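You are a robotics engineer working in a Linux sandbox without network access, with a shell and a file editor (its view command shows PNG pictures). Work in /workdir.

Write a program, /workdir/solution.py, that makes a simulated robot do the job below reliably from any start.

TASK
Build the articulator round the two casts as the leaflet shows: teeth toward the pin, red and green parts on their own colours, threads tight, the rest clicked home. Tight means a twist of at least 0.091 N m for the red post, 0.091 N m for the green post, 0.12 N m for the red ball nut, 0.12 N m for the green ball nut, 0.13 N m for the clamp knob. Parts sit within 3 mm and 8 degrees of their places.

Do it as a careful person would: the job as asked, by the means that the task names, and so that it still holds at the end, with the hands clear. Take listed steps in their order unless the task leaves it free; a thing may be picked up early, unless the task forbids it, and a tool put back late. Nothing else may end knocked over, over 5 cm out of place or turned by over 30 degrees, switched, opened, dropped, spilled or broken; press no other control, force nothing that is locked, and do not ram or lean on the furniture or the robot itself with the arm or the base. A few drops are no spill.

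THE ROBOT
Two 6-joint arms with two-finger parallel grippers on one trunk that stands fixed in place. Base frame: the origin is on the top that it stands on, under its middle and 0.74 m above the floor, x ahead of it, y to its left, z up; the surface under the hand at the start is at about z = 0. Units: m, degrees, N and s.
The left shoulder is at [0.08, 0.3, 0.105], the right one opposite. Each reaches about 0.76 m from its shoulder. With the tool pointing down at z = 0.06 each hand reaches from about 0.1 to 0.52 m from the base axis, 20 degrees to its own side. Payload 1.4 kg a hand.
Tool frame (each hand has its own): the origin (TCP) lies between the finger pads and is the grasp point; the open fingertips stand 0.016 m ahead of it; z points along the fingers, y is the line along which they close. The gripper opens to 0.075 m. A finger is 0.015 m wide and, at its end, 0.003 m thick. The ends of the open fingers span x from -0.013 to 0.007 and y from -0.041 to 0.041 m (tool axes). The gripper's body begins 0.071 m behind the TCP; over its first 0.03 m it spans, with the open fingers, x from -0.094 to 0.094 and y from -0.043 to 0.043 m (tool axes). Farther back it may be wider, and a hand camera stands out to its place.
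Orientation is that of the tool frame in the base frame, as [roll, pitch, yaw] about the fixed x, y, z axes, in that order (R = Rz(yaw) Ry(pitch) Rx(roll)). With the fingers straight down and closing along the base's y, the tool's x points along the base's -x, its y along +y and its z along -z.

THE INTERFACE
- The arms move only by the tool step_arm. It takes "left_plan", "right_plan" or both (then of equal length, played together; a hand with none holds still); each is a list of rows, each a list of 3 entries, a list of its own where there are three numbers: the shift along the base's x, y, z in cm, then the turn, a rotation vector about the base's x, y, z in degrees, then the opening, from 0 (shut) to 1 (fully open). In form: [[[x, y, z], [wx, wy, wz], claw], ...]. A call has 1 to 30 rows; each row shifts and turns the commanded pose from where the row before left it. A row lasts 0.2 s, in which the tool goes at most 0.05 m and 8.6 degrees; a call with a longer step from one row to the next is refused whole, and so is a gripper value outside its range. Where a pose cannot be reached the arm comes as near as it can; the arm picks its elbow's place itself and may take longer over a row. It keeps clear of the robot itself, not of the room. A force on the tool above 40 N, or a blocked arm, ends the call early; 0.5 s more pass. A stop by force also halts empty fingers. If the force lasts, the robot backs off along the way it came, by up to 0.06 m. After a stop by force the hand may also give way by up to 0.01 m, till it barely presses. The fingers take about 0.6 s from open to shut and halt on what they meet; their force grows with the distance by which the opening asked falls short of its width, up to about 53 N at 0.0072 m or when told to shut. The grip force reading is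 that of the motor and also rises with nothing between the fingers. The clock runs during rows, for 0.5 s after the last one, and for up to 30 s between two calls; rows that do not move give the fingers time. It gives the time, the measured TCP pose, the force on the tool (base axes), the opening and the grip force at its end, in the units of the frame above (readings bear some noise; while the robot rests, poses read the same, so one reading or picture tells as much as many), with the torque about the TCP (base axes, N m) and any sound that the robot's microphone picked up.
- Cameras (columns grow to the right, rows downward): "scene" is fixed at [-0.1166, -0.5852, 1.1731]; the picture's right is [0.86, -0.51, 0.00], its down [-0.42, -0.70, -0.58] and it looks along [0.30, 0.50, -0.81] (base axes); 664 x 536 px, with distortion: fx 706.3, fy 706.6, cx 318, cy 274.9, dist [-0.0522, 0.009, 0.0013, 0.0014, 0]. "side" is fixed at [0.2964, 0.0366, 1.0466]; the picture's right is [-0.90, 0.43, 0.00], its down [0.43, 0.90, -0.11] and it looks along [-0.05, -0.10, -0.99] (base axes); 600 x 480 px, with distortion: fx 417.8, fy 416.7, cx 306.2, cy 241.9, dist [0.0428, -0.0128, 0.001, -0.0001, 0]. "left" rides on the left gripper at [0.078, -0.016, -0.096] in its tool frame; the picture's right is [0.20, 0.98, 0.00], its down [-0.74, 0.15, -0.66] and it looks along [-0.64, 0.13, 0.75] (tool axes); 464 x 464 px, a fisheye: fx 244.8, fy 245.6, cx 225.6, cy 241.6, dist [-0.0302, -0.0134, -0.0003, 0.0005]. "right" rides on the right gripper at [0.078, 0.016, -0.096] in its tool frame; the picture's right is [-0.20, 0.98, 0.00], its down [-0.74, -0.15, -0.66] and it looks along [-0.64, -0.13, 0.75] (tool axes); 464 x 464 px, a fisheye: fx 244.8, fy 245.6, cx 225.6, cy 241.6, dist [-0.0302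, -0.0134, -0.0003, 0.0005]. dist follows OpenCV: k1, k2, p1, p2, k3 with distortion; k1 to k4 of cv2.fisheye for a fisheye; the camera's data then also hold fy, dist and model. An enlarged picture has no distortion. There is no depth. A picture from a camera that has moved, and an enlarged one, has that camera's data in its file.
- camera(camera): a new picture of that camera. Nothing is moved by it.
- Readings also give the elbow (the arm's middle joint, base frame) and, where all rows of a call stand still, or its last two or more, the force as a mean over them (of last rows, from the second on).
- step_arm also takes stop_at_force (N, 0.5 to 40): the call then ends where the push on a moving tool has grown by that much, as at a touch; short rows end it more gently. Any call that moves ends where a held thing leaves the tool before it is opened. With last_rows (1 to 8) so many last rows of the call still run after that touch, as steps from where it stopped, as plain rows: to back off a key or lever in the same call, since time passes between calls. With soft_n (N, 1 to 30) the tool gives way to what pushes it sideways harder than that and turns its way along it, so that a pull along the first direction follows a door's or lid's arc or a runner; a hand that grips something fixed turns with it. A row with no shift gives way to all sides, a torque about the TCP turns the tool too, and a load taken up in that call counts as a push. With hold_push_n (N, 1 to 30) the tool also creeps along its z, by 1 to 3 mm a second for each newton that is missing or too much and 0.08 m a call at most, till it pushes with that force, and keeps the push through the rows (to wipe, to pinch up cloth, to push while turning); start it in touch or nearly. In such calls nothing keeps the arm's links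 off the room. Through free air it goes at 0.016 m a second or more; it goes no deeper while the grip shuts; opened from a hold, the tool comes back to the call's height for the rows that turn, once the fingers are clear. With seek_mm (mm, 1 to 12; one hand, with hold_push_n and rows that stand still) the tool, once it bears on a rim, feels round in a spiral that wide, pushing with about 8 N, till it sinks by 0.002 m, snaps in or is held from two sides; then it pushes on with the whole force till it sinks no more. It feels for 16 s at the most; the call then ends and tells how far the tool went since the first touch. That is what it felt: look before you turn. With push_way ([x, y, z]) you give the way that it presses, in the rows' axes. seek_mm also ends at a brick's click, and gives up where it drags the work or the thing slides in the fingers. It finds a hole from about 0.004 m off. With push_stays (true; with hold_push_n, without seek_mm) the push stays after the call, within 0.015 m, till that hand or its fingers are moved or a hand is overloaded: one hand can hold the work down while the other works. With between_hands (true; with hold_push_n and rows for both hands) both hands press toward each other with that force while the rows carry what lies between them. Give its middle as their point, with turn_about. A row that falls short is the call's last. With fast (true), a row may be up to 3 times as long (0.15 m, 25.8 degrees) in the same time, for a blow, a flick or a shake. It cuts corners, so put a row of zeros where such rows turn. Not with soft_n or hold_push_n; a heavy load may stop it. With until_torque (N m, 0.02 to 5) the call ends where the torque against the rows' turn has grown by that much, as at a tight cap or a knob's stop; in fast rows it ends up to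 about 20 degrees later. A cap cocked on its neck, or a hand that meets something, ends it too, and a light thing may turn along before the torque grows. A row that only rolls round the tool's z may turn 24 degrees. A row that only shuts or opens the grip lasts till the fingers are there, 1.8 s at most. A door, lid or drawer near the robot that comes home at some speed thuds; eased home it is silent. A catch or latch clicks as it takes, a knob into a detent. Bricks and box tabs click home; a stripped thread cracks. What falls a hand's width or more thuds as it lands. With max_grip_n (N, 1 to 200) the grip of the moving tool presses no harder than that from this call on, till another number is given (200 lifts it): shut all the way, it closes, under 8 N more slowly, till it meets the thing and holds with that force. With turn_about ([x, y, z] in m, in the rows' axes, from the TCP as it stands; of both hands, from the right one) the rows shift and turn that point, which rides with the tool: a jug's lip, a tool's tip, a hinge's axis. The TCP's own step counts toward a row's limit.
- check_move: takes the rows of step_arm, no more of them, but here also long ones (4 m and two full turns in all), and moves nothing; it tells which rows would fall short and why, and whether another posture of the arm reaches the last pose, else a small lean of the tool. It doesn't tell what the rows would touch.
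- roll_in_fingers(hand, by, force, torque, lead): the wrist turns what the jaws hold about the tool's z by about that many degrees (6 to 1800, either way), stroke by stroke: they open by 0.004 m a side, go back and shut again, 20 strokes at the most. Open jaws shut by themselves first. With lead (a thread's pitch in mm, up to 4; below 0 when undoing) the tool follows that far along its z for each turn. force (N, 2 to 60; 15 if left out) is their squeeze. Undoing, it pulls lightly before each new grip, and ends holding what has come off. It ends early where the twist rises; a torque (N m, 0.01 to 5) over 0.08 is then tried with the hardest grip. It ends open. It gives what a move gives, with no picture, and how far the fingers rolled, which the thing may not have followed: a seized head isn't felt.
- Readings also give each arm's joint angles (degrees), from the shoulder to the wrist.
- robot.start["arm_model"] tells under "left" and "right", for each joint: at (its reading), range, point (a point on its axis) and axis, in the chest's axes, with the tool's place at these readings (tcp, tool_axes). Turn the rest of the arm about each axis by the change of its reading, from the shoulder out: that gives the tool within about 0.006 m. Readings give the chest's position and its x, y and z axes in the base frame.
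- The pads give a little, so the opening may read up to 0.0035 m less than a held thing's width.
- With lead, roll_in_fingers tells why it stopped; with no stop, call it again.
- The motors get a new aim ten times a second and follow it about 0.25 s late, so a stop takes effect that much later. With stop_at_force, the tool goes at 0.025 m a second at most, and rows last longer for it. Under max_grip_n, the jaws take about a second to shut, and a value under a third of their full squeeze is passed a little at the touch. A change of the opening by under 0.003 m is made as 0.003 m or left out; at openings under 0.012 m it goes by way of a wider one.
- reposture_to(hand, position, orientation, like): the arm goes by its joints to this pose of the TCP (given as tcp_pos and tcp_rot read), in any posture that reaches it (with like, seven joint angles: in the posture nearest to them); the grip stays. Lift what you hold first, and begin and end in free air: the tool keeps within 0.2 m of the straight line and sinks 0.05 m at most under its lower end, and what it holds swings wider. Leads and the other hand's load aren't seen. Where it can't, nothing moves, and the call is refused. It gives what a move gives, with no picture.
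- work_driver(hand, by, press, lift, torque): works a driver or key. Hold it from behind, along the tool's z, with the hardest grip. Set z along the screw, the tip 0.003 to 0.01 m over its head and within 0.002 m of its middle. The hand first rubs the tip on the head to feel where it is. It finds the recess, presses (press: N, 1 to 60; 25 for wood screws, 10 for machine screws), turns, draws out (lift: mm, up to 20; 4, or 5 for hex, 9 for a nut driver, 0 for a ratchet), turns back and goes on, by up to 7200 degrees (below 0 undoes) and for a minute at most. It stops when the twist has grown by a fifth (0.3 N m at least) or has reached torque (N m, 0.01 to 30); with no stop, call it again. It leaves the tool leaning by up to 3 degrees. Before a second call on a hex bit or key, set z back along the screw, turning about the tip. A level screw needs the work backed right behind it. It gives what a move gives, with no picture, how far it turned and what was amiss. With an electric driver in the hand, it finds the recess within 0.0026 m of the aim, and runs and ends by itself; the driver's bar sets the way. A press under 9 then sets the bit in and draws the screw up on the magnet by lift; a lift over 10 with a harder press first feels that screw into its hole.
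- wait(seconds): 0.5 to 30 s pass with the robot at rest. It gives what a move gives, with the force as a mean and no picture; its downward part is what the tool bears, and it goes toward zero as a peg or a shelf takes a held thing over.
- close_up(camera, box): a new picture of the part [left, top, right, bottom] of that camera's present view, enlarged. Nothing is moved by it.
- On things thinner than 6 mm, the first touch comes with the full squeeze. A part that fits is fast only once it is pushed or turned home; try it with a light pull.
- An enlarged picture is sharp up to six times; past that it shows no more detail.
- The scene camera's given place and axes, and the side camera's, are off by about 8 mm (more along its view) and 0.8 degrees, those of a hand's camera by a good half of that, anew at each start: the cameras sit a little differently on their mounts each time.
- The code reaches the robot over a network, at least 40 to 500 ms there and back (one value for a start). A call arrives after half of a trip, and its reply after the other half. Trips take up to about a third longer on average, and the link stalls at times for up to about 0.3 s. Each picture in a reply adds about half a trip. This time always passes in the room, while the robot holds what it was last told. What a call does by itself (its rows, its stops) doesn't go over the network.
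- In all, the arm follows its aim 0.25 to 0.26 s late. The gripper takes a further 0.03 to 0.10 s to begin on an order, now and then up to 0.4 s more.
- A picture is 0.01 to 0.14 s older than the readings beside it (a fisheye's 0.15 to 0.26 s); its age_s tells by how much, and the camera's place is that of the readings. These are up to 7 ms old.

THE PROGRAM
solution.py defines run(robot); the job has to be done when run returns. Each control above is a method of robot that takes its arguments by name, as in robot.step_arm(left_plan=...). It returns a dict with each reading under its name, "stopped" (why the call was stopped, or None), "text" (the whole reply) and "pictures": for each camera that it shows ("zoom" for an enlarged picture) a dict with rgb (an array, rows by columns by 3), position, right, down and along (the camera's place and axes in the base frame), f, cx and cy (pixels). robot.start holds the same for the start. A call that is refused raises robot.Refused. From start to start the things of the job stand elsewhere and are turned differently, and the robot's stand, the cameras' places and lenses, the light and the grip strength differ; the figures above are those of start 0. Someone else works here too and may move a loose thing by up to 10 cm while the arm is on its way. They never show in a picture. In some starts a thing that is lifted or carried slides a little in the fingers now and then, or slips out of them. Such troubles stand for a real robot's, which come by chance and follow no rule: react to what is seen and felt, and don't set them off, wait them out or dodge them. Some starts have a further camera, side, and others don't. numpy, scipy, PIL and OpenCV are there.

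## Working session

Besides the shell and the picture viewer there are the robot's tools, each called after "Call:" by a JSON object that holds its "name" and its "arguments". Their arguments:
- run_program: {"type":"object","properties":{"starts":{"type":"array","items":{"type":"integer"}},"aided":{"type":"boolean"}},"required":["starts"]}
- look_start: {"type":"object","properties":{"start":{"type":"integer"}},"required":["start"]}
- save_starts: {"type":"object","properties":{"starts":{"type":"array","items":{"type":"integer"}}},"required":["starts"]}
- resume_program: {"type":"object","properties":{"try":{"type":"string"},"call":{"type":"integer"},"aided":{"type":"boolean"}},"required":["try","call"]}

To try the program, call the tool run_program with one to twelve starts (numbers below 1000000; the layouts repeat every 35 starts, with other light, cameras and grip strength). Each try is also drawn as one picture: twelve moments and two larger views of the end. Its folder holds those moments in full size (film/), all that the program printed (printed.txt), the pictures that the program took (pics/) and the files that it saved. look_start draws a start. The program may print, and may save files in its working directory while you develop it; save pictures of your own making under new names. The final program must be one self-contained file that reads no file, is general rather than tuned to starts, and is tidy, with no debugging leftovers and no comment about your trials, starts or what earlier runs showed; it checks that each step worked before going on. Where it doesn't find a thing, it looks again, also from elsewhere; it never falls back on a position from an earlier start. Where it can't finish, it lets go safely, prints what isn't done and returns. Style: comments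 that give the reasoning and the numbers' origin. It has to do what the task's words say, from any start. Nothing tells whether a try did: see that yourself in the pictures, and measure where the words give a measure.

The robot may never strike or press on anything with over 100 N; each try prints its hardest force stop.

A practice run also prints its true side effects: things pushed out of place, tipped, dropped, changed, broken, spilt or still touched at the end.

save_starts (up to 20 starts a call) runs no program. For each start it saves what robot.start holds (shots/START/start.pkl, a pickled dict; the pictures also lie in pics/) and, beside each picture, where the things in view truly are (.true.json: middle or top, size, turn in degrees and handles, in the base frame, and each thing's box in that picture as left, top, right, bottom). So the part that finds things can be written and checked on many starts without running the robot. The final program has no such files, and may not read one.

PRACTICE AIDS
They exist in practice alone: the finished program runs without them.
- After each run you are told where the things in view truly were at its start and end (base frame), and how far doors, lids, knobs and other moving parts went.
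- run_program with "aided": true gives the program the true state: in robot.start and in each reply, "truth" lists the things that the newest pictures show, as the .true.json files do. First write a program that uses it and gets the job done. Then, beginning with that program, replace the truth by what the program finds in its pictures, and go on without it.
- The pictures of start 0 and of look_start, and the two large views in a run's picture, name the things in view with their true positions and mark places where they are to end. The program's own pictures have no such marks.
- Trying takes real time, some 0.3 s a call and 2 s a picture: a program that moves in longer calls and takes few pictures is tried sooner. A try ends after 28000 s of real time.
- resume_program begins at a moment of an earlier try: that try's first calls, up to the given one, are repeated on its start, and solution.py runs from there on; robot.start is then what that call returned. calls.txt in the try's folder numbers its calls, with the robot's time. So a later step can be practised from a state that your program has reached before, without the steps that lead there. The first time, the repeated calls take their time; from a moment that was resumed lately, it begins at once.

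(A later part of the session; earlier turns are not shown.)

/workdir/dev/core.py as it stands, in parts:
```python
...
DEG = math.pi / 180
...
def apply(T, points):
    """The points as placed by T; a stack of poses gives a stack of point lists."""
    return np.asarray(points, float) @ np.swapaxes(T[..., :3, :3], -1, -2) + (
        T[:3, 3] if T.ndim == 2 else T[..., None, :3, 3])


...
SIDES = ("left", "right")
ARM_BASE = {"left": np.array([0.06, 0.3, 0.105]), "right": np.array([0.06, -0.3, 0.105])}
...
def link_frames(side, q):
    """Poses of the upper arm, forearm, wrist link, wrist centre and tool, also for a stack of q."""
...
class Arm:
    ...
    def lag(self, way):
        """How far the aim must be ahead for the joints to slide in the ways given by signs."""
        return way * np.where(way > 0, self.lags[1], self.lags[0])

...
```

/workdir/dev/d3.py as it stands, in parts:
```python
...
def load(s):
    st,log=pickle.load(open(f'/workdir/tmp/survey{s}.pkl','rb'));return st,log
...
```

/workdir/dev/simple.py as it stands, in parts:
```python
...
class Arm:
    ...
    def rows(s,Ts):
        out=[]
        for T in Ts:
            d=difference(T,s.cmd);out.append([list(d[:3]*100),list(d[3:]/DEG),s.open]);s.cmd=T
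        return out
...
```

```bash
cd /workdir; cat src/70_hands.py; cat dev/lg.sh dev/ov.py dev/build.py
```

```text
# ======================================================================================
# Handling parts. Every touch is aimed by a picture that shows the hand and the part together.
# ======================================================================================

STANDOFF = 0.035                                        # from where a part or a seat is first looked at
CLICK_FORCE = 30                                        # the task's push fits take up to about 25 N
PITCH = 1 * MM                                          # each thread takes four turns for its 4 mm
PAD_FRICTION = 0.46                                     # from the torque at which a gripped post slips
RUNNING_GRIP = 14                                       # N: twice what turns a free thread without slip
FINAL_TWIST, PROOF_TWIST = 0.4, 0.2                     # N m: the task asks for 0.091 to 0.13


def twin_near(part, T, like):
    """Of the poses that look the same as T, the one that is nearest to another."""
    turn, step = yaw_of(inv(T) @ like), 2 * math.pi / part.spins
    return T @ pose(rotation=rot(Z * (turn if part.spins == ROUND else round(turn / step) * step)))


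def seat_of(part):
    return part.on.T @ inv(part.on.seat) @ part.seat


class Hands:
    def __init__(self, bench):
        self.bench, self.belief = bench, bench.belief

    def check_load(self, arm):
        """The pads give by 3.5 mm at most, so a narrower grip than that has lost the part."""
        if arm.load is not None and arm.width < arm.held_width - 4.5 * MM:
            raise Setback(f"the {arm.load.name} is not in the fingers")

    def go(self, arm, path, **options):
        done = arm.follow(path, **options)
        self.check_load(arm)
        if not done:
            raise Setback("the arm was stopped")

    def rise(self, arm, height):
        self.go(arm, arm.line_to(shifted(arm.wrist.T, Z * height)), speed=0.012)

    def park(self, arm):
        if np.abs(arm.wrist.q - arm.parking).max() > 6 * DEG:
            self.go(arm, plan_route(self.bench, arm, arm.parking))

    def travel(self, arm, q):
        for other in self.bench.arms:
            if other is not arm:
                self.park(other)
        if not arm.room(q) > -2 * DEG:
            raise Setback("the arm does not reach")
        self.go(arm, plan_route(self.bench, arm, q))

    def above(self, arm, part, T):
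        """The posture straight above a tool pose in which the fingertips are clear of a part."""
        height = apply(part.T, part.shape.hull)[:, 2].max() + 0.012 - apply(T, TIP)[2]
        return inverse_leaning(arm.side, shifted(T, Z * max(height, STANDOFF)))

    def see(self, camera, groups, points, margin=0.012):
        """Fits each group to a new picture of the points. Tells for each whether it was found."""
        view = self.bench.look(camera, points, margin)
        shares = [view and self.bench.observe(view, group) for group in groups]
        return [share and share >= FOUND for share in shares]

    def see_part(self, arm, part):
        points = apply(part.T, part.shape.hull)
        doubt = math.sqrt(np.trace(self.belief.doubt(part, arm.camera)[:3, :3]))
        return self.see(arm.camera, [[part]], points, 0.008 + 2 * doubt)[0]

    def see_seat(self, camera, part):
        """Looks at a part and at the articulator round its seat."""
        seat = seat_of(part)[:3, 3]
        points = np.vstack([apply(part.T, part.shape.hull).clip(seat - 0.07, seat + 0.07), seat + square_around(0.03)])
        return self.see(camera, [[part], self.bench.assembly([part])], points)

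    def close_in(self, arm, goal, point, watch, tolerance, radius):
        """Stops just above the tool pose goal(), and sets the wrist so that joint 2 alone will bring a
        point (tool axes) and all within a radius of it there. Returns the angle for joint 2."""
        self.go(arm, arm.line_to(shifted(goal(), Z * SHORT)), speed=0.008)
        for tries_left in range(4, -1, -1):
            watch()
            here, there = apply(arm.wrist.T, point), apply(goal(), point)
            turns = arm.fine_turns(here, there - here, difference(goal(), arm.wrist.T)[5])
            wrist = turns * (0, 0, 0, 1, 1, 1)
            step = arm.point_jacobian(here) @ wrist
            if not tries_left or np.linalg.norm(step[:3]) + abs(step[5]) * radius < tolerance:
                break
            if np.linalg.norm(step[:3]) > 6 * MM:
                self.go(arm, arm.line_to(shifted(goal(), Z * SHORT)), speed=0.008)
            else:
                if here[2] + min(step[2], 0) - there[2] < 1.5 * MM:
                    wrist[1] = turns[1] + SHORT / arm.point_jacobian(here)[2, 1]
                arm.creep(wrist)
        return turns[1]

    def approach(self, move, part):
        """Goes above a part and looks at it. Tells whether the move that was planned still suits."""
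        arm, before = move.arm, part.T
        arm.opening = float(opening_for(move.width))
        self.travel(arm, self.above(arm, part, part.T @ move.take))
        self.bench.allow_for_nudge(part)
        if not self.see_part(arm, part):
            part.score = 0.0
            raise Setback(f"the {part.name} is not where it was")
        self.bench.rest_on_support(part)
        step = difference(part.T @ move.take, before @ move.take)
        return np.linalg.norm(step[:3]) < 6 * MM and np.linalg.norm(step[3:]) < 7 * DEG

    def pick(self, move, part):
        arm = move.arm
        angle = self.close_in(arm, lambda: part.T @ move.take, TIP, lambda: self.see_part(arm, part), 0.8 * MM, 0.01)
        arm.creep(angle * np.eye(6)[1])
        self.grasp(arm, part, move.width)
        self.rise(arm, DRAW + 5 * MM)
        if not self.see_part(arm, part):
            self.belief.loosen(part, np.repeat([4 * MM, 10 * DEG], 3))
            if not self.see_part(arm, part):
                raise Setback(f"the {part.name} cannot be made out in the fingers")

    def grasp(self, arm, part, width):
        arm.set_grip(0, max_grip_n=200)
        arm.load, arm.held_width = part, width
        self.belief.hand_over(part, arm.wrist)
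        # Closing centres the part and squares it to the pads; it hardly moves it along them.
        self.belief.loosen(part, [1 * MM, 3 * MM, 0.7 * MM, 2 * DEG, 1.5 * DEG, 2 * DEG])
        self.check_load(arm)
        if arm.width > width + 3 * MM:
            raise Setback(f"the fingers have not closed on the {part.name}")
        site = apply(part.T, part.shape.middle * (0, 0, 1) if part.spins == ROUND else part.shape.middle)
        if part.spins == ROUND:
            line = arm.wrist.T[:3, 1]
            self.belief.state(part, site, line, (arm.wrist.T[:3, 3] - site) @ line, 0.7 * MM, arm.wrist)

    def let_go(self, arm, parent=None):
        part, arm.load = arm.load, None
        arm.set_grip(opening_for(arm.held_width))
        self.belief.hand_over(part, parent)
        self.belief.loosen(part, np.repeat([1.5 * MM, 2 * DEG], 3))

    def withdraw(self, arm, part):
        height = apply(part.T, part.shape.hull)[:, 2].max() + 0.012 - apply(arm.wrist.T, TIP)[2]
        self.rise(arm, max(height, 0.03))

    def see_load(self, arm):
        """A carried part may have slid, mostly along the pads and round the line of closing."""
        self.belief.loosen(arm.load, [2 * MM, 0.2 * MM, 2 * MM, 0.5 * DEG, 4 * DEG, 0.5 * DEG])
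        if not self.see_part(arm, arm.load):
            self.belief.loosen(arm.load, [6 * MM, 1 * MM, 6 * MM, 2 * DEG, 15 * DEG, 2 * DEG])
            if not self.see_part(arm, arm.load):
                raise Setback(f"the {arm.load.name} cannot be made out in the fingers")

    def set_down(self, move, part):
        arm, place = move.arm, move.place @ inv(move.take)
        self.travel(arm, inverse_leaning(arm.side, shifted(move.place, Z * STANDOFF)))
        self.see_load(arm)
        goal = twin_near(part, place, part.T) @ inv(part.value)
        self.go(arm, arm.line_to(shifted(goal, Z * SHORT)), speed=0.008)
        corners = apply(part.T, part.shape.hull)
        tips = placed(arm.wrist.T, finger_spheres(arm.width))
        drop = min(corners[:, 2].min(), (tips[:, 2] - tips[:, 3]).min()) + 1 * MM
        arm.sink(-drop / arm.point_jacobian(corners.mean(0))[2, 1])
        arm.relax()
        self.let_go(arm)
        self.withdraw(arm, part)
        self.belief.loosen(part, np.repeat([4 * MM, 5 * DEG], 3))
        if not self.see_part(arm, part):
            part.score = 0.0
            raise Setback(f"the {part.name} has not stayed where it was put")
        self.bench.rest_on_support(part)

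    def height_over_seat(self, arm, part):
        """By a picture, since under a load the readings are further off than otherwise."""
        self.belief.loosen(arm.wrist, np.r_[np.zeros(6), 2 * Wrist.PLAY, np.zeros(3)])
        self.belief.loosen(part, np.repeat([0.7 * MM, 1 * DEG], 3))
        self.see_seat(arm.camera, part)
        return part.T[2, 3] - seat_of(part)[2, 3]

    def mate(self, move, part):
        """Brings a held part down over its pegs, as far as it goes without force."""
        arm = move.arm

        def goal(height):
            return shifted(twin_near(part, seat_of(part), move.place @ part.value), Z * height) @ inv(part.value)

        def watch():
            self.see_seat(arm.camera, part)
        self.travel(arm, inverse_leaning(arm.side, goal(part.travel + 0.025)))
        self.see_load(arm)
        self.bench.allow_for_nudge(self.bench.frame)
        if not self.see_seat(arm.camera, part)[1]:
            raise Setback("the articulator is not where it was")
        self.go(arm, arm.line_to(goal(part.travel + 0.012)), speed=0.008)
        for camera in [arm.camera] + self.bench.fixed:
            self.see_seat(camera, part)
        clicks = arm.clicks
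        for stage in part.stages:
            for miss in ((0, 0), (0, 0), (1.3, 0), (-1.3, 0), (0, 1.3), (0, -1.3)):
                offset = np.r_[miss, 0] * MM
                angle = self.close_in(arm, lambda: shifted(goal(stage), offset), part.value[:3, 3], watch, 0.4 * MM,
                                      0.0 if part.spins == ROUND else 0.7 * part.shape.radius)
                foot = part.T[:3, 3]
                arm.sink(angle - min(stage - part.thread, 7 * MM) / arm.point_jacobian(foot)[2, 1], arm.bias_for(foot, -3 * Z))
                self.check_load(arm)
                height = self.height_over_seat(arm, part)
                if stage < 8 * MM and not part.thread:  # too shallow to judge by a picture
                    if arm.clicks > clicks or self.press(arm, part.T[:3, 3], CLICK_FORCE):
                        return
                elif height < stage - 2.5 * MM:
                    break
                self.rise(arm, 0.01)
            else:
                raise Setback(f"the {part.name} does not go on")
        if part.stages[-1] - part.thread > 10 * MM:
            self.go(arm, arm.line_to(goal(part.thread)), speed=0.004, push=(part.T[:3, 3], -2 * Z))
        if arm.clicks == clicks:
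            self.press(arm, part.T[:3, 3], 6 if part.thread else CLICK_FORCE)

    def press(self, arm, point, most):
        """Pushes straight down at a point of the hand, harder and harder till it clicks, and eases off
        again. Tells whether it clicked."""
        clicks, start = arm.clicks, arm.wrist.reading
        for force in np.arange(6, most + 1, 6):
            start = start + (arm.wrist.reading - start) * (0, 1, 0, 0, 0, 0)
            aim = start + arm.lag(np.eye(6)[1]) + arm.bias_for(point, -force * Z)
            if not arm.send([(aim + inverse(arm.side, arm.aim)) / 2, aim, aim]) or arm.clicks > clicks:
                break
        self.ease_off(arm)
        return arm.clicks > clicks

    @staticmethod
    def ease_off(arm):
        arm.send([arm.wrist.reading + arm.lead() * share for share in (0.7, 0.4, 0.1, -0.1)])
        arm.relax()

    def stroke(self, arm, part, width, angle, squeeze, push=0.0):
        """Turns a part clockwise with one grip. Returns the twist that joint 6 ends up giving it."""
        opening, axis = arm.opening, seat_of(part)[:3, 3]
        arm.set_grip(0, max_grip_n=squeeze)
        if abs(arm.width - width) > 4 * MM:
            arm.set_grip(opening)
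            raise Setback(f"the fingers have missed the {part.name}")
        start, turns = arm.wrist.T, np.linspace(0, angle, 3 + int(angle / (5 * DEG)))
        tools = pose(axis - np.outer(turns / (2 * math.pi), Z * PITCH), rot(np.outer(-turns, Z))) @ shifted(start, -axis)
        path = inverse(arm.side, tools)
        count = max(2, np.cumprod(arm.room(path) > -1 * DEG).sum())
        arm.follow(path[:count], speed=0.012 if push else 0.045, push=(axis, -push * Z))
        twist = STIFFNESS[5] * (arm.lead()[5] - arm.lags[1, 5])
        if arm.width > width / 2:
            part.turned += turns[count - 1] + difference(tools[count - 1], arm.wrist.T)[5]
        if push:
            self.ease_off(arm)
        arm.relax()
        arm.set_grip(opening)
        return twist

    def tighten(self, part):
        """Screws a part down in strokes. A light grip runs it nearly home. A hard one finishes it, with
        a push that keeps the frame from turning along, and another without the push proves it tight."""
        frame, whole = self.bench.frame, part.thread / PITCH * 2 * math.pi
        arm, width, tools = plan_strokes(self.bench, part, seat_of(part))
        sweep, hard = shifted(tools, -seat_of(part)[:3, 3]), FINAL_TWIST / (PAD_FRICTION * width)

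        def tool(number=0):
            return shifted(sweep[number], seat_of(part)[:3, 3])

        def watch():
            self.belief.loosen(part, [0, 0, 0.5 * MM, 0, 0, 0])
            self.belief.loosen(frame, [1 * MM, 1 * MM, 0, 0, 0, 1.5 * DEG])
            self.see_seat(arm.camera, part)

        def swing_back():
            back = inverse(arm.side, shifted(tool(slice(None, None, -1)), Z * MM))
            back = back[np.abs(back[:-1, 5] - arm.wrist.q[5]).argmin():]
            self.go(arm, back, speed=0.12, fast=True)
            watch()
            here, there = apply(arm.wrist.T, TIP), apply(tool(), TIP)
            if np.linalg.norm(there - here) > 1.5 * MM:
                arm.creep(arm.fine_turns(here, there - here, 0) * (0, 1, 0, 1, 1, 0))
        arm.opening = float(opening_for(width + SWEEP_PLAY))
        self.travel(arm, self.above(arm, part, tool()))
        watch()
        arm.creep(self.close_in(arm, tool, TIP, watch, 1 * MM, 0.0) * np.eye(6)[1])
        while part.turned < 2.2 * whole:
            rest = whole - 20 * DEG - part.turned
            if rest > 8 * DEG:
                self.stroke(arm, part, width, min(rest, (len(sweep) - 1) * 5 * DEG), RUNNING_GRIP)
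            else:
                self.stroke(arm, part, width, 40 * DEG, hard, push=12)
                swing_back()
                before = frame.T
                twist = self.stroke(arm, part, width, 12 * DEG, hard)
                self.belief.loosen(frame, [3 * MM, 3 * MM, 0, 0, 0, 3 * DEG])
                watch()
                if twist > PROOF_TWIST or difference(before, frame.T)[5] > 3 * DEG:
                    self.withdraw(arm, part)
                    return arm
            swing_back()
        raise Setback(f"the {part.name} does not come tight")
#!/bin/bash
# lg.sh RUN FROM TO [all]: the log between two times, without the plain lines
awk -v a=$2 -v b=$3 '$1+0>=a && $1+0<=b' /workdir/runs/$1/log.txt | if [ -z "$4" ]; then grep -v "see#.*[0-9] $\|creep\|CHECKP"; else cat; fi | sed 's/  */ /g' | cut -c1-${W:-170}
import sys,cv2,numpy as np
from dbg import sheet
run=sys.argv[1];n=[int(x) for x in sys.argv[2:]]
sheet([cv2.imread(f'/workdir/runs/{run}/ov/{i:04d}.jpg') for i in n],min(len(n),3 if len(n)<7 else 4),size=464 if len(n)<7 else 350)
import glob,sys
txt=''.join(open(f).read() for f in sorted(glob.glob('/workdir/src/*.py')))
open('/workdir/dev/core.py','w').write(txt.rstrip('\n')+'\n')
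if len(sys.argv)>1 and sys.argv[1]=='final': open('/workdir/solution.py','w').write(txt.rstrip('\n')+'\n')
```

```bash
cd /workdir/dev; cat > lagfit.py <<'E'
from core import *
import pickle
np.set_printoptions(precision=2,suppress=True,linewidth=170)
def tau(side,q):
    # gravity torques with point masses
    up,fo,wr,ce,tool=link_frames(side,q)
    pts=[(1.4,apply(up,[0,0,.13]),2),(1.0,apply(fo,[0,0,.13]),3),(0.5,apply(wr,[0,0,.04]),4),(0.3,ce[:3,3],5),(0.65,apply(tool,[-0.03,0,-0.10]),6)]
    P=[ARM_BASE[side],up[:3,3],fo[:3,3],wr[:3,3],ce[:3,3],ce[:3,3]];A=[Z,up[:3,1],up[:3,1],up[:3,1],ce[:3,0],ce[:3,2]]
    t=np.zeros(6)
    for m,p,n in pts:
        for j in range(n): t[j]+=np.cross(p-P[j],-9.81*m*Z)@A[j]
    return t
for st in(20,3,13):
    D=pickle.load(open(f'../runs/023_start{st}/lag.pkl','rb'))
    for side in SIDES:
        R=[d for d in D if d[0]==side];rows=[]
        for k in range(0,len(R),3):
            a,b,c=R[k:k+3];w=a[2]
            la=(a[4]-a[5])*w/DEG;lb=(b[4]-b[5])*w/DEG
            half=(la-lb)/2;cen=(la+lb)/2*w;sag=(c[5]-c[3])/DEG
            rows.append((half,cen,sag,tau(side,a[1])))
        H,C,S,T=map(np.array,zip(*rows))
        print(st,side)
        for j in range(6):
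            A=np.c_[np.ones(len(T)),np.abs(T[:,j])];h,*_=np.linalg.lstsq(A,H[:,j],rcond=None);B=np.c_[np.ones(len(T)),T[:,j]];c,*_=np.linalg.lstsq(B,C[:,j],rcond=None)
            print('  J%d tau %.1f..%.1f half %.2f±%.2f = %s res %.2f | centre %.2f±%.2f = %s res %.2f | relax moves max %.2f'%(j+1,T[:,j].min(),T[:,j].max(),H[:,j].mean(),H[:,j].std(),h,(H[:,j]-A@h).std(),C[:,j].mean(),C[:,j].std(),c,(C[:,j]-B@c).std(),np.abs(S[:,j]).max()))
E
python3 lagfit.py
```

```text
20 left
  J1 tau 0.0..0.0 half 0.50±0.06 = [0.5 0. ] res 0.06 | centre -0.15±0.17 = [-0.15  0.  ] res 0.17 | relax moves max 0.28
  J2 tau 1.2..6.9 half 0.83±0.21 = [0.46 0.11] res 0.09 | centre -0.08±0.13 = [ 0.08 -0.05] res 0.10 | relax moves max 0.16
  J3 tau 4.9..5.7 half 1.06±0.13 = [-0.48  0.29] res 0.11 | centre -0.25±0.10 = [-0.33  0.01] res 0.10 | relax moves max 0.10
  J4 tau 0.2..0.8 half 0.84±0.15 = [0.62 0.5 ] res 0.10 | centre 0.11±0.15 = [ 0.12 -0.04] res 0.15 | relax moves max 0.13
  J5 tau -0.3..0.2 half 0.92±0.11 = [0.83 0.81] res 0.09 | centre -0.09±0.18 = [-0.11 -0.83] res 0.14 | relax moves max 0.19
  J6 tau -0.0..0.1 half 0.81±0.09 = [ 0.84 -0.99] res 0.09 | centre -0.22±0.20 = [-0.23  1.19] res 0.20 | relax moves max 0.16
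20 right
  J1 tau 0.0..0.0 half 0.52±0.08 = [0.52 0.  ] res 0.08 | centre 0.19±0.14 = [0.19 0.  ] res 0.14 | relax moves max 0.15
  J2 tau -0.3..7.0 half 0.81±0.28 = [0.47 0.11] res 0.11 | centre -0.03±0.10 = [-0.06  0.01] res 0.10 | relax moves max 0.12
  J3 tau 4.7..5.9 half 1.12±0.16 = [-0.99  0.4 ] res 0.08 | centre -0.47±0.17 = [-0.9   0.08] res 0.17 | relax moves max 0.11
  J4 tau -0.2..1.1 half 0.96±0.17 = [0.68 0.51] res 0.07 | centre 0.17±0.21 = [ 0.23 -0.12] res 0.20 | relax moves max 0.18
  J5 tau -0.3..0.3 half 0.96±0.20 = [0.73 1.83] res 0.13 | centre 0.12±0.17 = [ 0.15 -0.45] res 0.16 | relax moves max 0.12
  J6 tau -0.1..0.1 half 0.81±0.10 = [0.76 1.32] res 0.09 | centre 0.27±0.21 = [ 0.21 -2.79] res 0.18 | relax moves max 0.17
3 left
  J1 tau 0.0..0.0 half 0.52±0.14 = [0.52 0.  ] res 0.14 | centre -0.22±0.16 = [-0.22  0.  ] res 0.16 | relax moves max 0.27
  J2 tau 1.3..6.9 half 0.75±0.27 = [0.29 0.14] res 0.13 | centre -0.11±0.15 = [ 0.07 -0.06] res 0.12 | relax moves max 0.14
  J3 tau 4.9..5.8 half 1.23±0.14 = [0.1  0.22] res 0.13 | centre -0.15±0.15 = [-1.18  0.2 ] res 0.14 | relax moves max 0.14
  J4 tau 0.1..1.0 half 0.78±0.21 = [0.61 0.37] res 0.19 | centre 0.12±0.33 = [ 0.17 -0.12] res 0.33 | relax moves max 0.17
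  J5 tau -0.3..0.2 half 0.86±0.33 = [0.62 2.09] res 0.29 | centre -0.03±0.36 = [-0.05 -0.83] res 0.34 | relax moves max 0.45
  J6 tau -0.1..0.1 half 0.84±0.17 = [0.76 2.6 ] res 0.16 | centre -0.25±0.21 = [-0.27  2.35] res 0.20 | relax moves max 0.24
3 right
  J1 tau 0.0..0.0 half 0.49±0.07 = [0.49 0.  ] res 0.07 | centre -0.06±0.10 = [-0.06  0.  ] res 0.10 | relax moves max 0.29
  J2 tau -0.3..7.0 half 0.80±0.31 = [0.4  0.13] res 0.07 | centre 0.02±0.15 = [ 0.15 -0.04] res 0.10 | relax moves max 0.09
  J3 tau 4.7..5.9 half 1.17±0.10 = [0.8  0.07] res 0.10 | centre -0.33±0.08 = [-0.26 -0.01] res 0.08 | relax moves max 0.25
  J4 tau -0.2..1.0 half 1.09±0.13 = [0.93 0.3 ] res 0.10 | centre 0.07±0.11 = [ 0.1  -0.06] res 0.10 | relax moves max 0.17
  J5 tau -0.3..0.3 half 0.93±0.12 = [0.8  0.99] res 0.09 | centre -0.09±0.19 = [-0.03 -0.94] res 0.15 | relax moves max 0.37
  J6 tau -0.1..0.1 half 0.66±0.12 = [ 0.72 -1.59] res 0.11 | centre -0.00±0.13 = [-0.01 -0.26] res 0.13 | relax moves max 0.21
13 left
  J1 tau 0.0..0.0 half 0.57±0.09 = [0.57 0.  ] res 0.09 | centre -0.21±0.14 = [-0.21  0.  ] res 0.14 | relax moves max 0.37
  J2 tau 1.3..6.9 half 0.79±0.25 = [0.34 0.14] res 0.11 | centre -0.09±0.12 = [-0.01 -0.02] res 0.12 | relax moves max 0.23
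  J3 tau 4.9..5.7 half 1.16±0.12 = [0.28 0.17] res 0.12 | centre -0.07±0.13 = [-0.48  0.08] res 0.13 | relax moves max 0.36
  J4 tau 0.2..0.8 half 0.86±0.14 = [0.64 0.49] res 0.09 | centre -0.13±0.12 = [-0.16  0.05] res 0.12 | relax moves max 0.55
  J5 tau -0.3..0.2 half 0.84±0.13 = [0.77 0.56] res 0.13 | centre -0.08±0.16 = [-0.1 -0.8] res 0.11 | relax moves max 0.20
  J6 tau -0.0..0.1 half 0.98±0.10 = [ 0.99 -0.33] res 0.10 | centre -0.26±0.14 = [-0.27  1.16] res 0.13 | relax moves max 0.19
13 right
  J1 tau 0.0..0.0 half 0.59±0.09 = [0.59 0.  ] res 0.09 | centre -0.05±0.17 = [-0.05  0.  ] res 0.17 | relax moves max 0.35
  J2 tau -0.3..7.0 half 0.72±0.33 = [0.3  0.14] res 0.12 | centre -0.05±0.13 = [-0.   -0.01] res 0.12 | relax moves max 0.17
  J3 tau 4.7..5.9 half 1.19±0.14 = [-0.52  0.32] res 0.09 | centre -0.22±0.17 = [ 0.45 -0.13] res 0.17 | relax moves max 0.14
  J4 tau -0.2..1.0 half 1.15±0.16 = [0.9  0.46] res 0.09 | centre 0.02±0.15 = [-0.01  0.06] res 0.15 | relax moves max 0.14
  J5 tau -0.3..0.3 half 0.95±0.13 = [0.82 0.99] res 0.11 | centre -0.12±0.17 = [-0.06 -0.88] res 0.12 | relax moves max 0.38
  J6 tau -0.1..0.1 half 0.75±0.08 = [ 0.81 -1.47] res 0.08 | centre -0.03±0.19 = [0.02 2.32] res 0.16 | relax moves max 0.25
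```

```bash
cd /workdir; grep -l "seek_mm" -r runs/*/calls.txt dev/*.py 2>/dev/null | head; ls runs | tr '\n' ' '; W=190 dev/lg.sh 022_start20 760 1100 | head -90
```

```text
003_start0 004_start0 005_start0 006_start20 006_start6 007_start28 007_start63 008_start20 009_start20 010_start20 011_start28 012_start20 013_start11 013_start24 013_start34 014_start20 015_start20 016_start20 017_start13 017_start22 017_start23 017_start27 017_start3 017_start31 017_start6 017_start8 018_start0 018_start20 019_start0 019_start20 020_start20 021_start0 022_start0 022_start13 022_start20 023_start13 023_start20 023_start3  766.5 close_in = J2 0.41 rest [-0.3 -0.5 -0.0] tilt 0.7 p[454.4 -278.1 21.0] F[-4.0 0.4 -1.1] Mz0.04 w26.8
 773.3 grasp = p[453.6 -277.5 17.5] F[-3.0 -0.2 -1.0] Mz0.07 w16.7
 775.1 set_down red ball nut
 783.4 travel = right p[110.9 68.6 53.1] F[0.8 0.5 2.3] Mz-0.07 w16.7
 787.2 sink = p[113.0 66.8 22.0] F[-0.6 -8.5 3.1] Mz-0.01 w16.7
 790.3 plan red ball nut left final=True tilt 21>67 take[-0.1 3.8 4.9] q[-67 24 105 70 8 -21]>[-42 -18 151 -19 23 10] 0.9s
 804.9 travel = left p[118.3 66.9 61.0] F[1.0 0.8 3.4] Mz-0.11 w27.3
 804.9 pick red ball nut
 812.7 close_in = J2 0.96 rest [0.4 -0.1 -0.2] tilt 1.3 p[117.5 65.1 27.6] F[-0.9 1.8 -0.8] Mz-0.08 w27.3
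 819.7 grasp = p[116.7 65.2 23.2] F[-0.9 2.2 -0.5] Mz-0.05 w16.7
 821.5 mate red ball nut
 825.9 travel = left p[279.0 21.0 127.4] F[-2.0 -1.5 4.2] Mz0.13 w16.7
 827.5 see#153 sc red ball nut - su0.0 d[0.0 0.0 0.0] 0.0 REJ
 827.5 see#154 sc lower frame - su0.0 d[0.0 0.0 0.0] 0.0 REJ
 853.3 close_in = J2 0.82 rest [-0.6 0.2 -0.7] tilt 0.2 p[281.6 21.6 111.6] F[1.1 0.3 -1.7] Mz-0.01 w16.7
 855.5 sink = p[281.0 21.5 106.2] F[-6.3 5.0 4.6] Mz0.05 w16.7
 855.5 TRUE red ball nut rel [-47.7 58.3 107.0] yaw -157 tilt 4 z [94.0 120.0] frame [220.0 -16.0] -104.0
 855.5 height_over_seat = 9.2 off [0.8 -0.8]
 882.0 close_in = J2 0.67 rest [1.2 -0.4 1.2] tilt 0.5 p[279.9 21.9 108.8] F[0.2 1.3 -0.8] Mz-0.04 w16.7
 884.2 sink = p[279.8 21.8 103.6] F[-4.8 5.1 3.6] Mz0.06 w16.7
 884.2 TRUE red ball nut rel [-49.4 56.9 104.0] yaw -156 tilt 0 z [92.0 117.0] frame [220.0 -16.0] -104.0
 884.2 height_over_seat = 6.8 off [0.2 0.1]
 893.0 close_in = J2 0.35 rest [-0.3 -0.0 -0.1] tilt 0.7 p[282.5 21.3 108.5] F[0.2 0.7 -1.8] Mz-0.05 w16.7
 895.1 sink = p[282.9 20.0 107.0] F[-4.9 4.7 5.9] Mz0.07 w16.7
 895.1 TRUE red ball nut rel [-47.1 61.1 107.0] yaw -155 tilt 1 z [95.0 120.0] frame [220.0 -16.0] -103.0
 895.1 height_over_seat = 9.7 off [2.8 -1.5]
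 921.9 close_in = J2 0.60 rest [-0.8 1.0 -1.6] tilt 0.9 p[281.3 18.6 112.3] F[1.2 0.7 -1.9] Mz-0.02 w16.7
 923.9 sink = p[280.7 17.9 107.1] F[-3.7 3.2 4.6] Mz0.06 w16.7
 923.9 TRUE red ball nut rel [-45.7 59.4 107.0] yaw -155 tilt 1 z [95.0 120.0] frame [220.0 -16.0] -103.0
 923.9 height_over_seat = 9.1 off [-0.4 -1.2]
 950.4 close_in = J2 0.65 rest [0.6 2.0 -2.2] tilt 1.2 p[281.5 18.5 113.0] F[0.7 1.1 -1.0] Mz-0.01 w16.7
 952.4 sink = p[280.7 17.7 107.1] F[-3.3 3.4 4.8] Mz0.02 w16.7
 952.4 TRUE red ball nut rel [-45.7 59.4 107.0] yaw -155 tilt 1 z [95.0 120.0] frame [220.0 -16.0] -103.0
 952.4 height_over_seat = 9.1 off [-0.3 -1.1]
 979.1 close_in = J2 0.30 rest [-0.7 0.9 -1.5] tilt 1.1 p[282.8 16.6 110.5] F[-0.6 1.8 -2.4] Mz-0.08 w16.7
 981.1 sink = p[282.0 16.1 107.3] F[-3.2 2.8 4.8] Mz0.01 w16.7
 981.1 TRUE red ball nut rel [-43.9 60.8 107.0] yaw -155 tilt 1 z [95.0 120.0] frame [220.0 -16.0] -103.0
 981.1 height_over_seat = 9.0 off [1.0 -2.8]
 982.8 FAIL Traceback (most recent call last):
 982.8 END cpu 118
```

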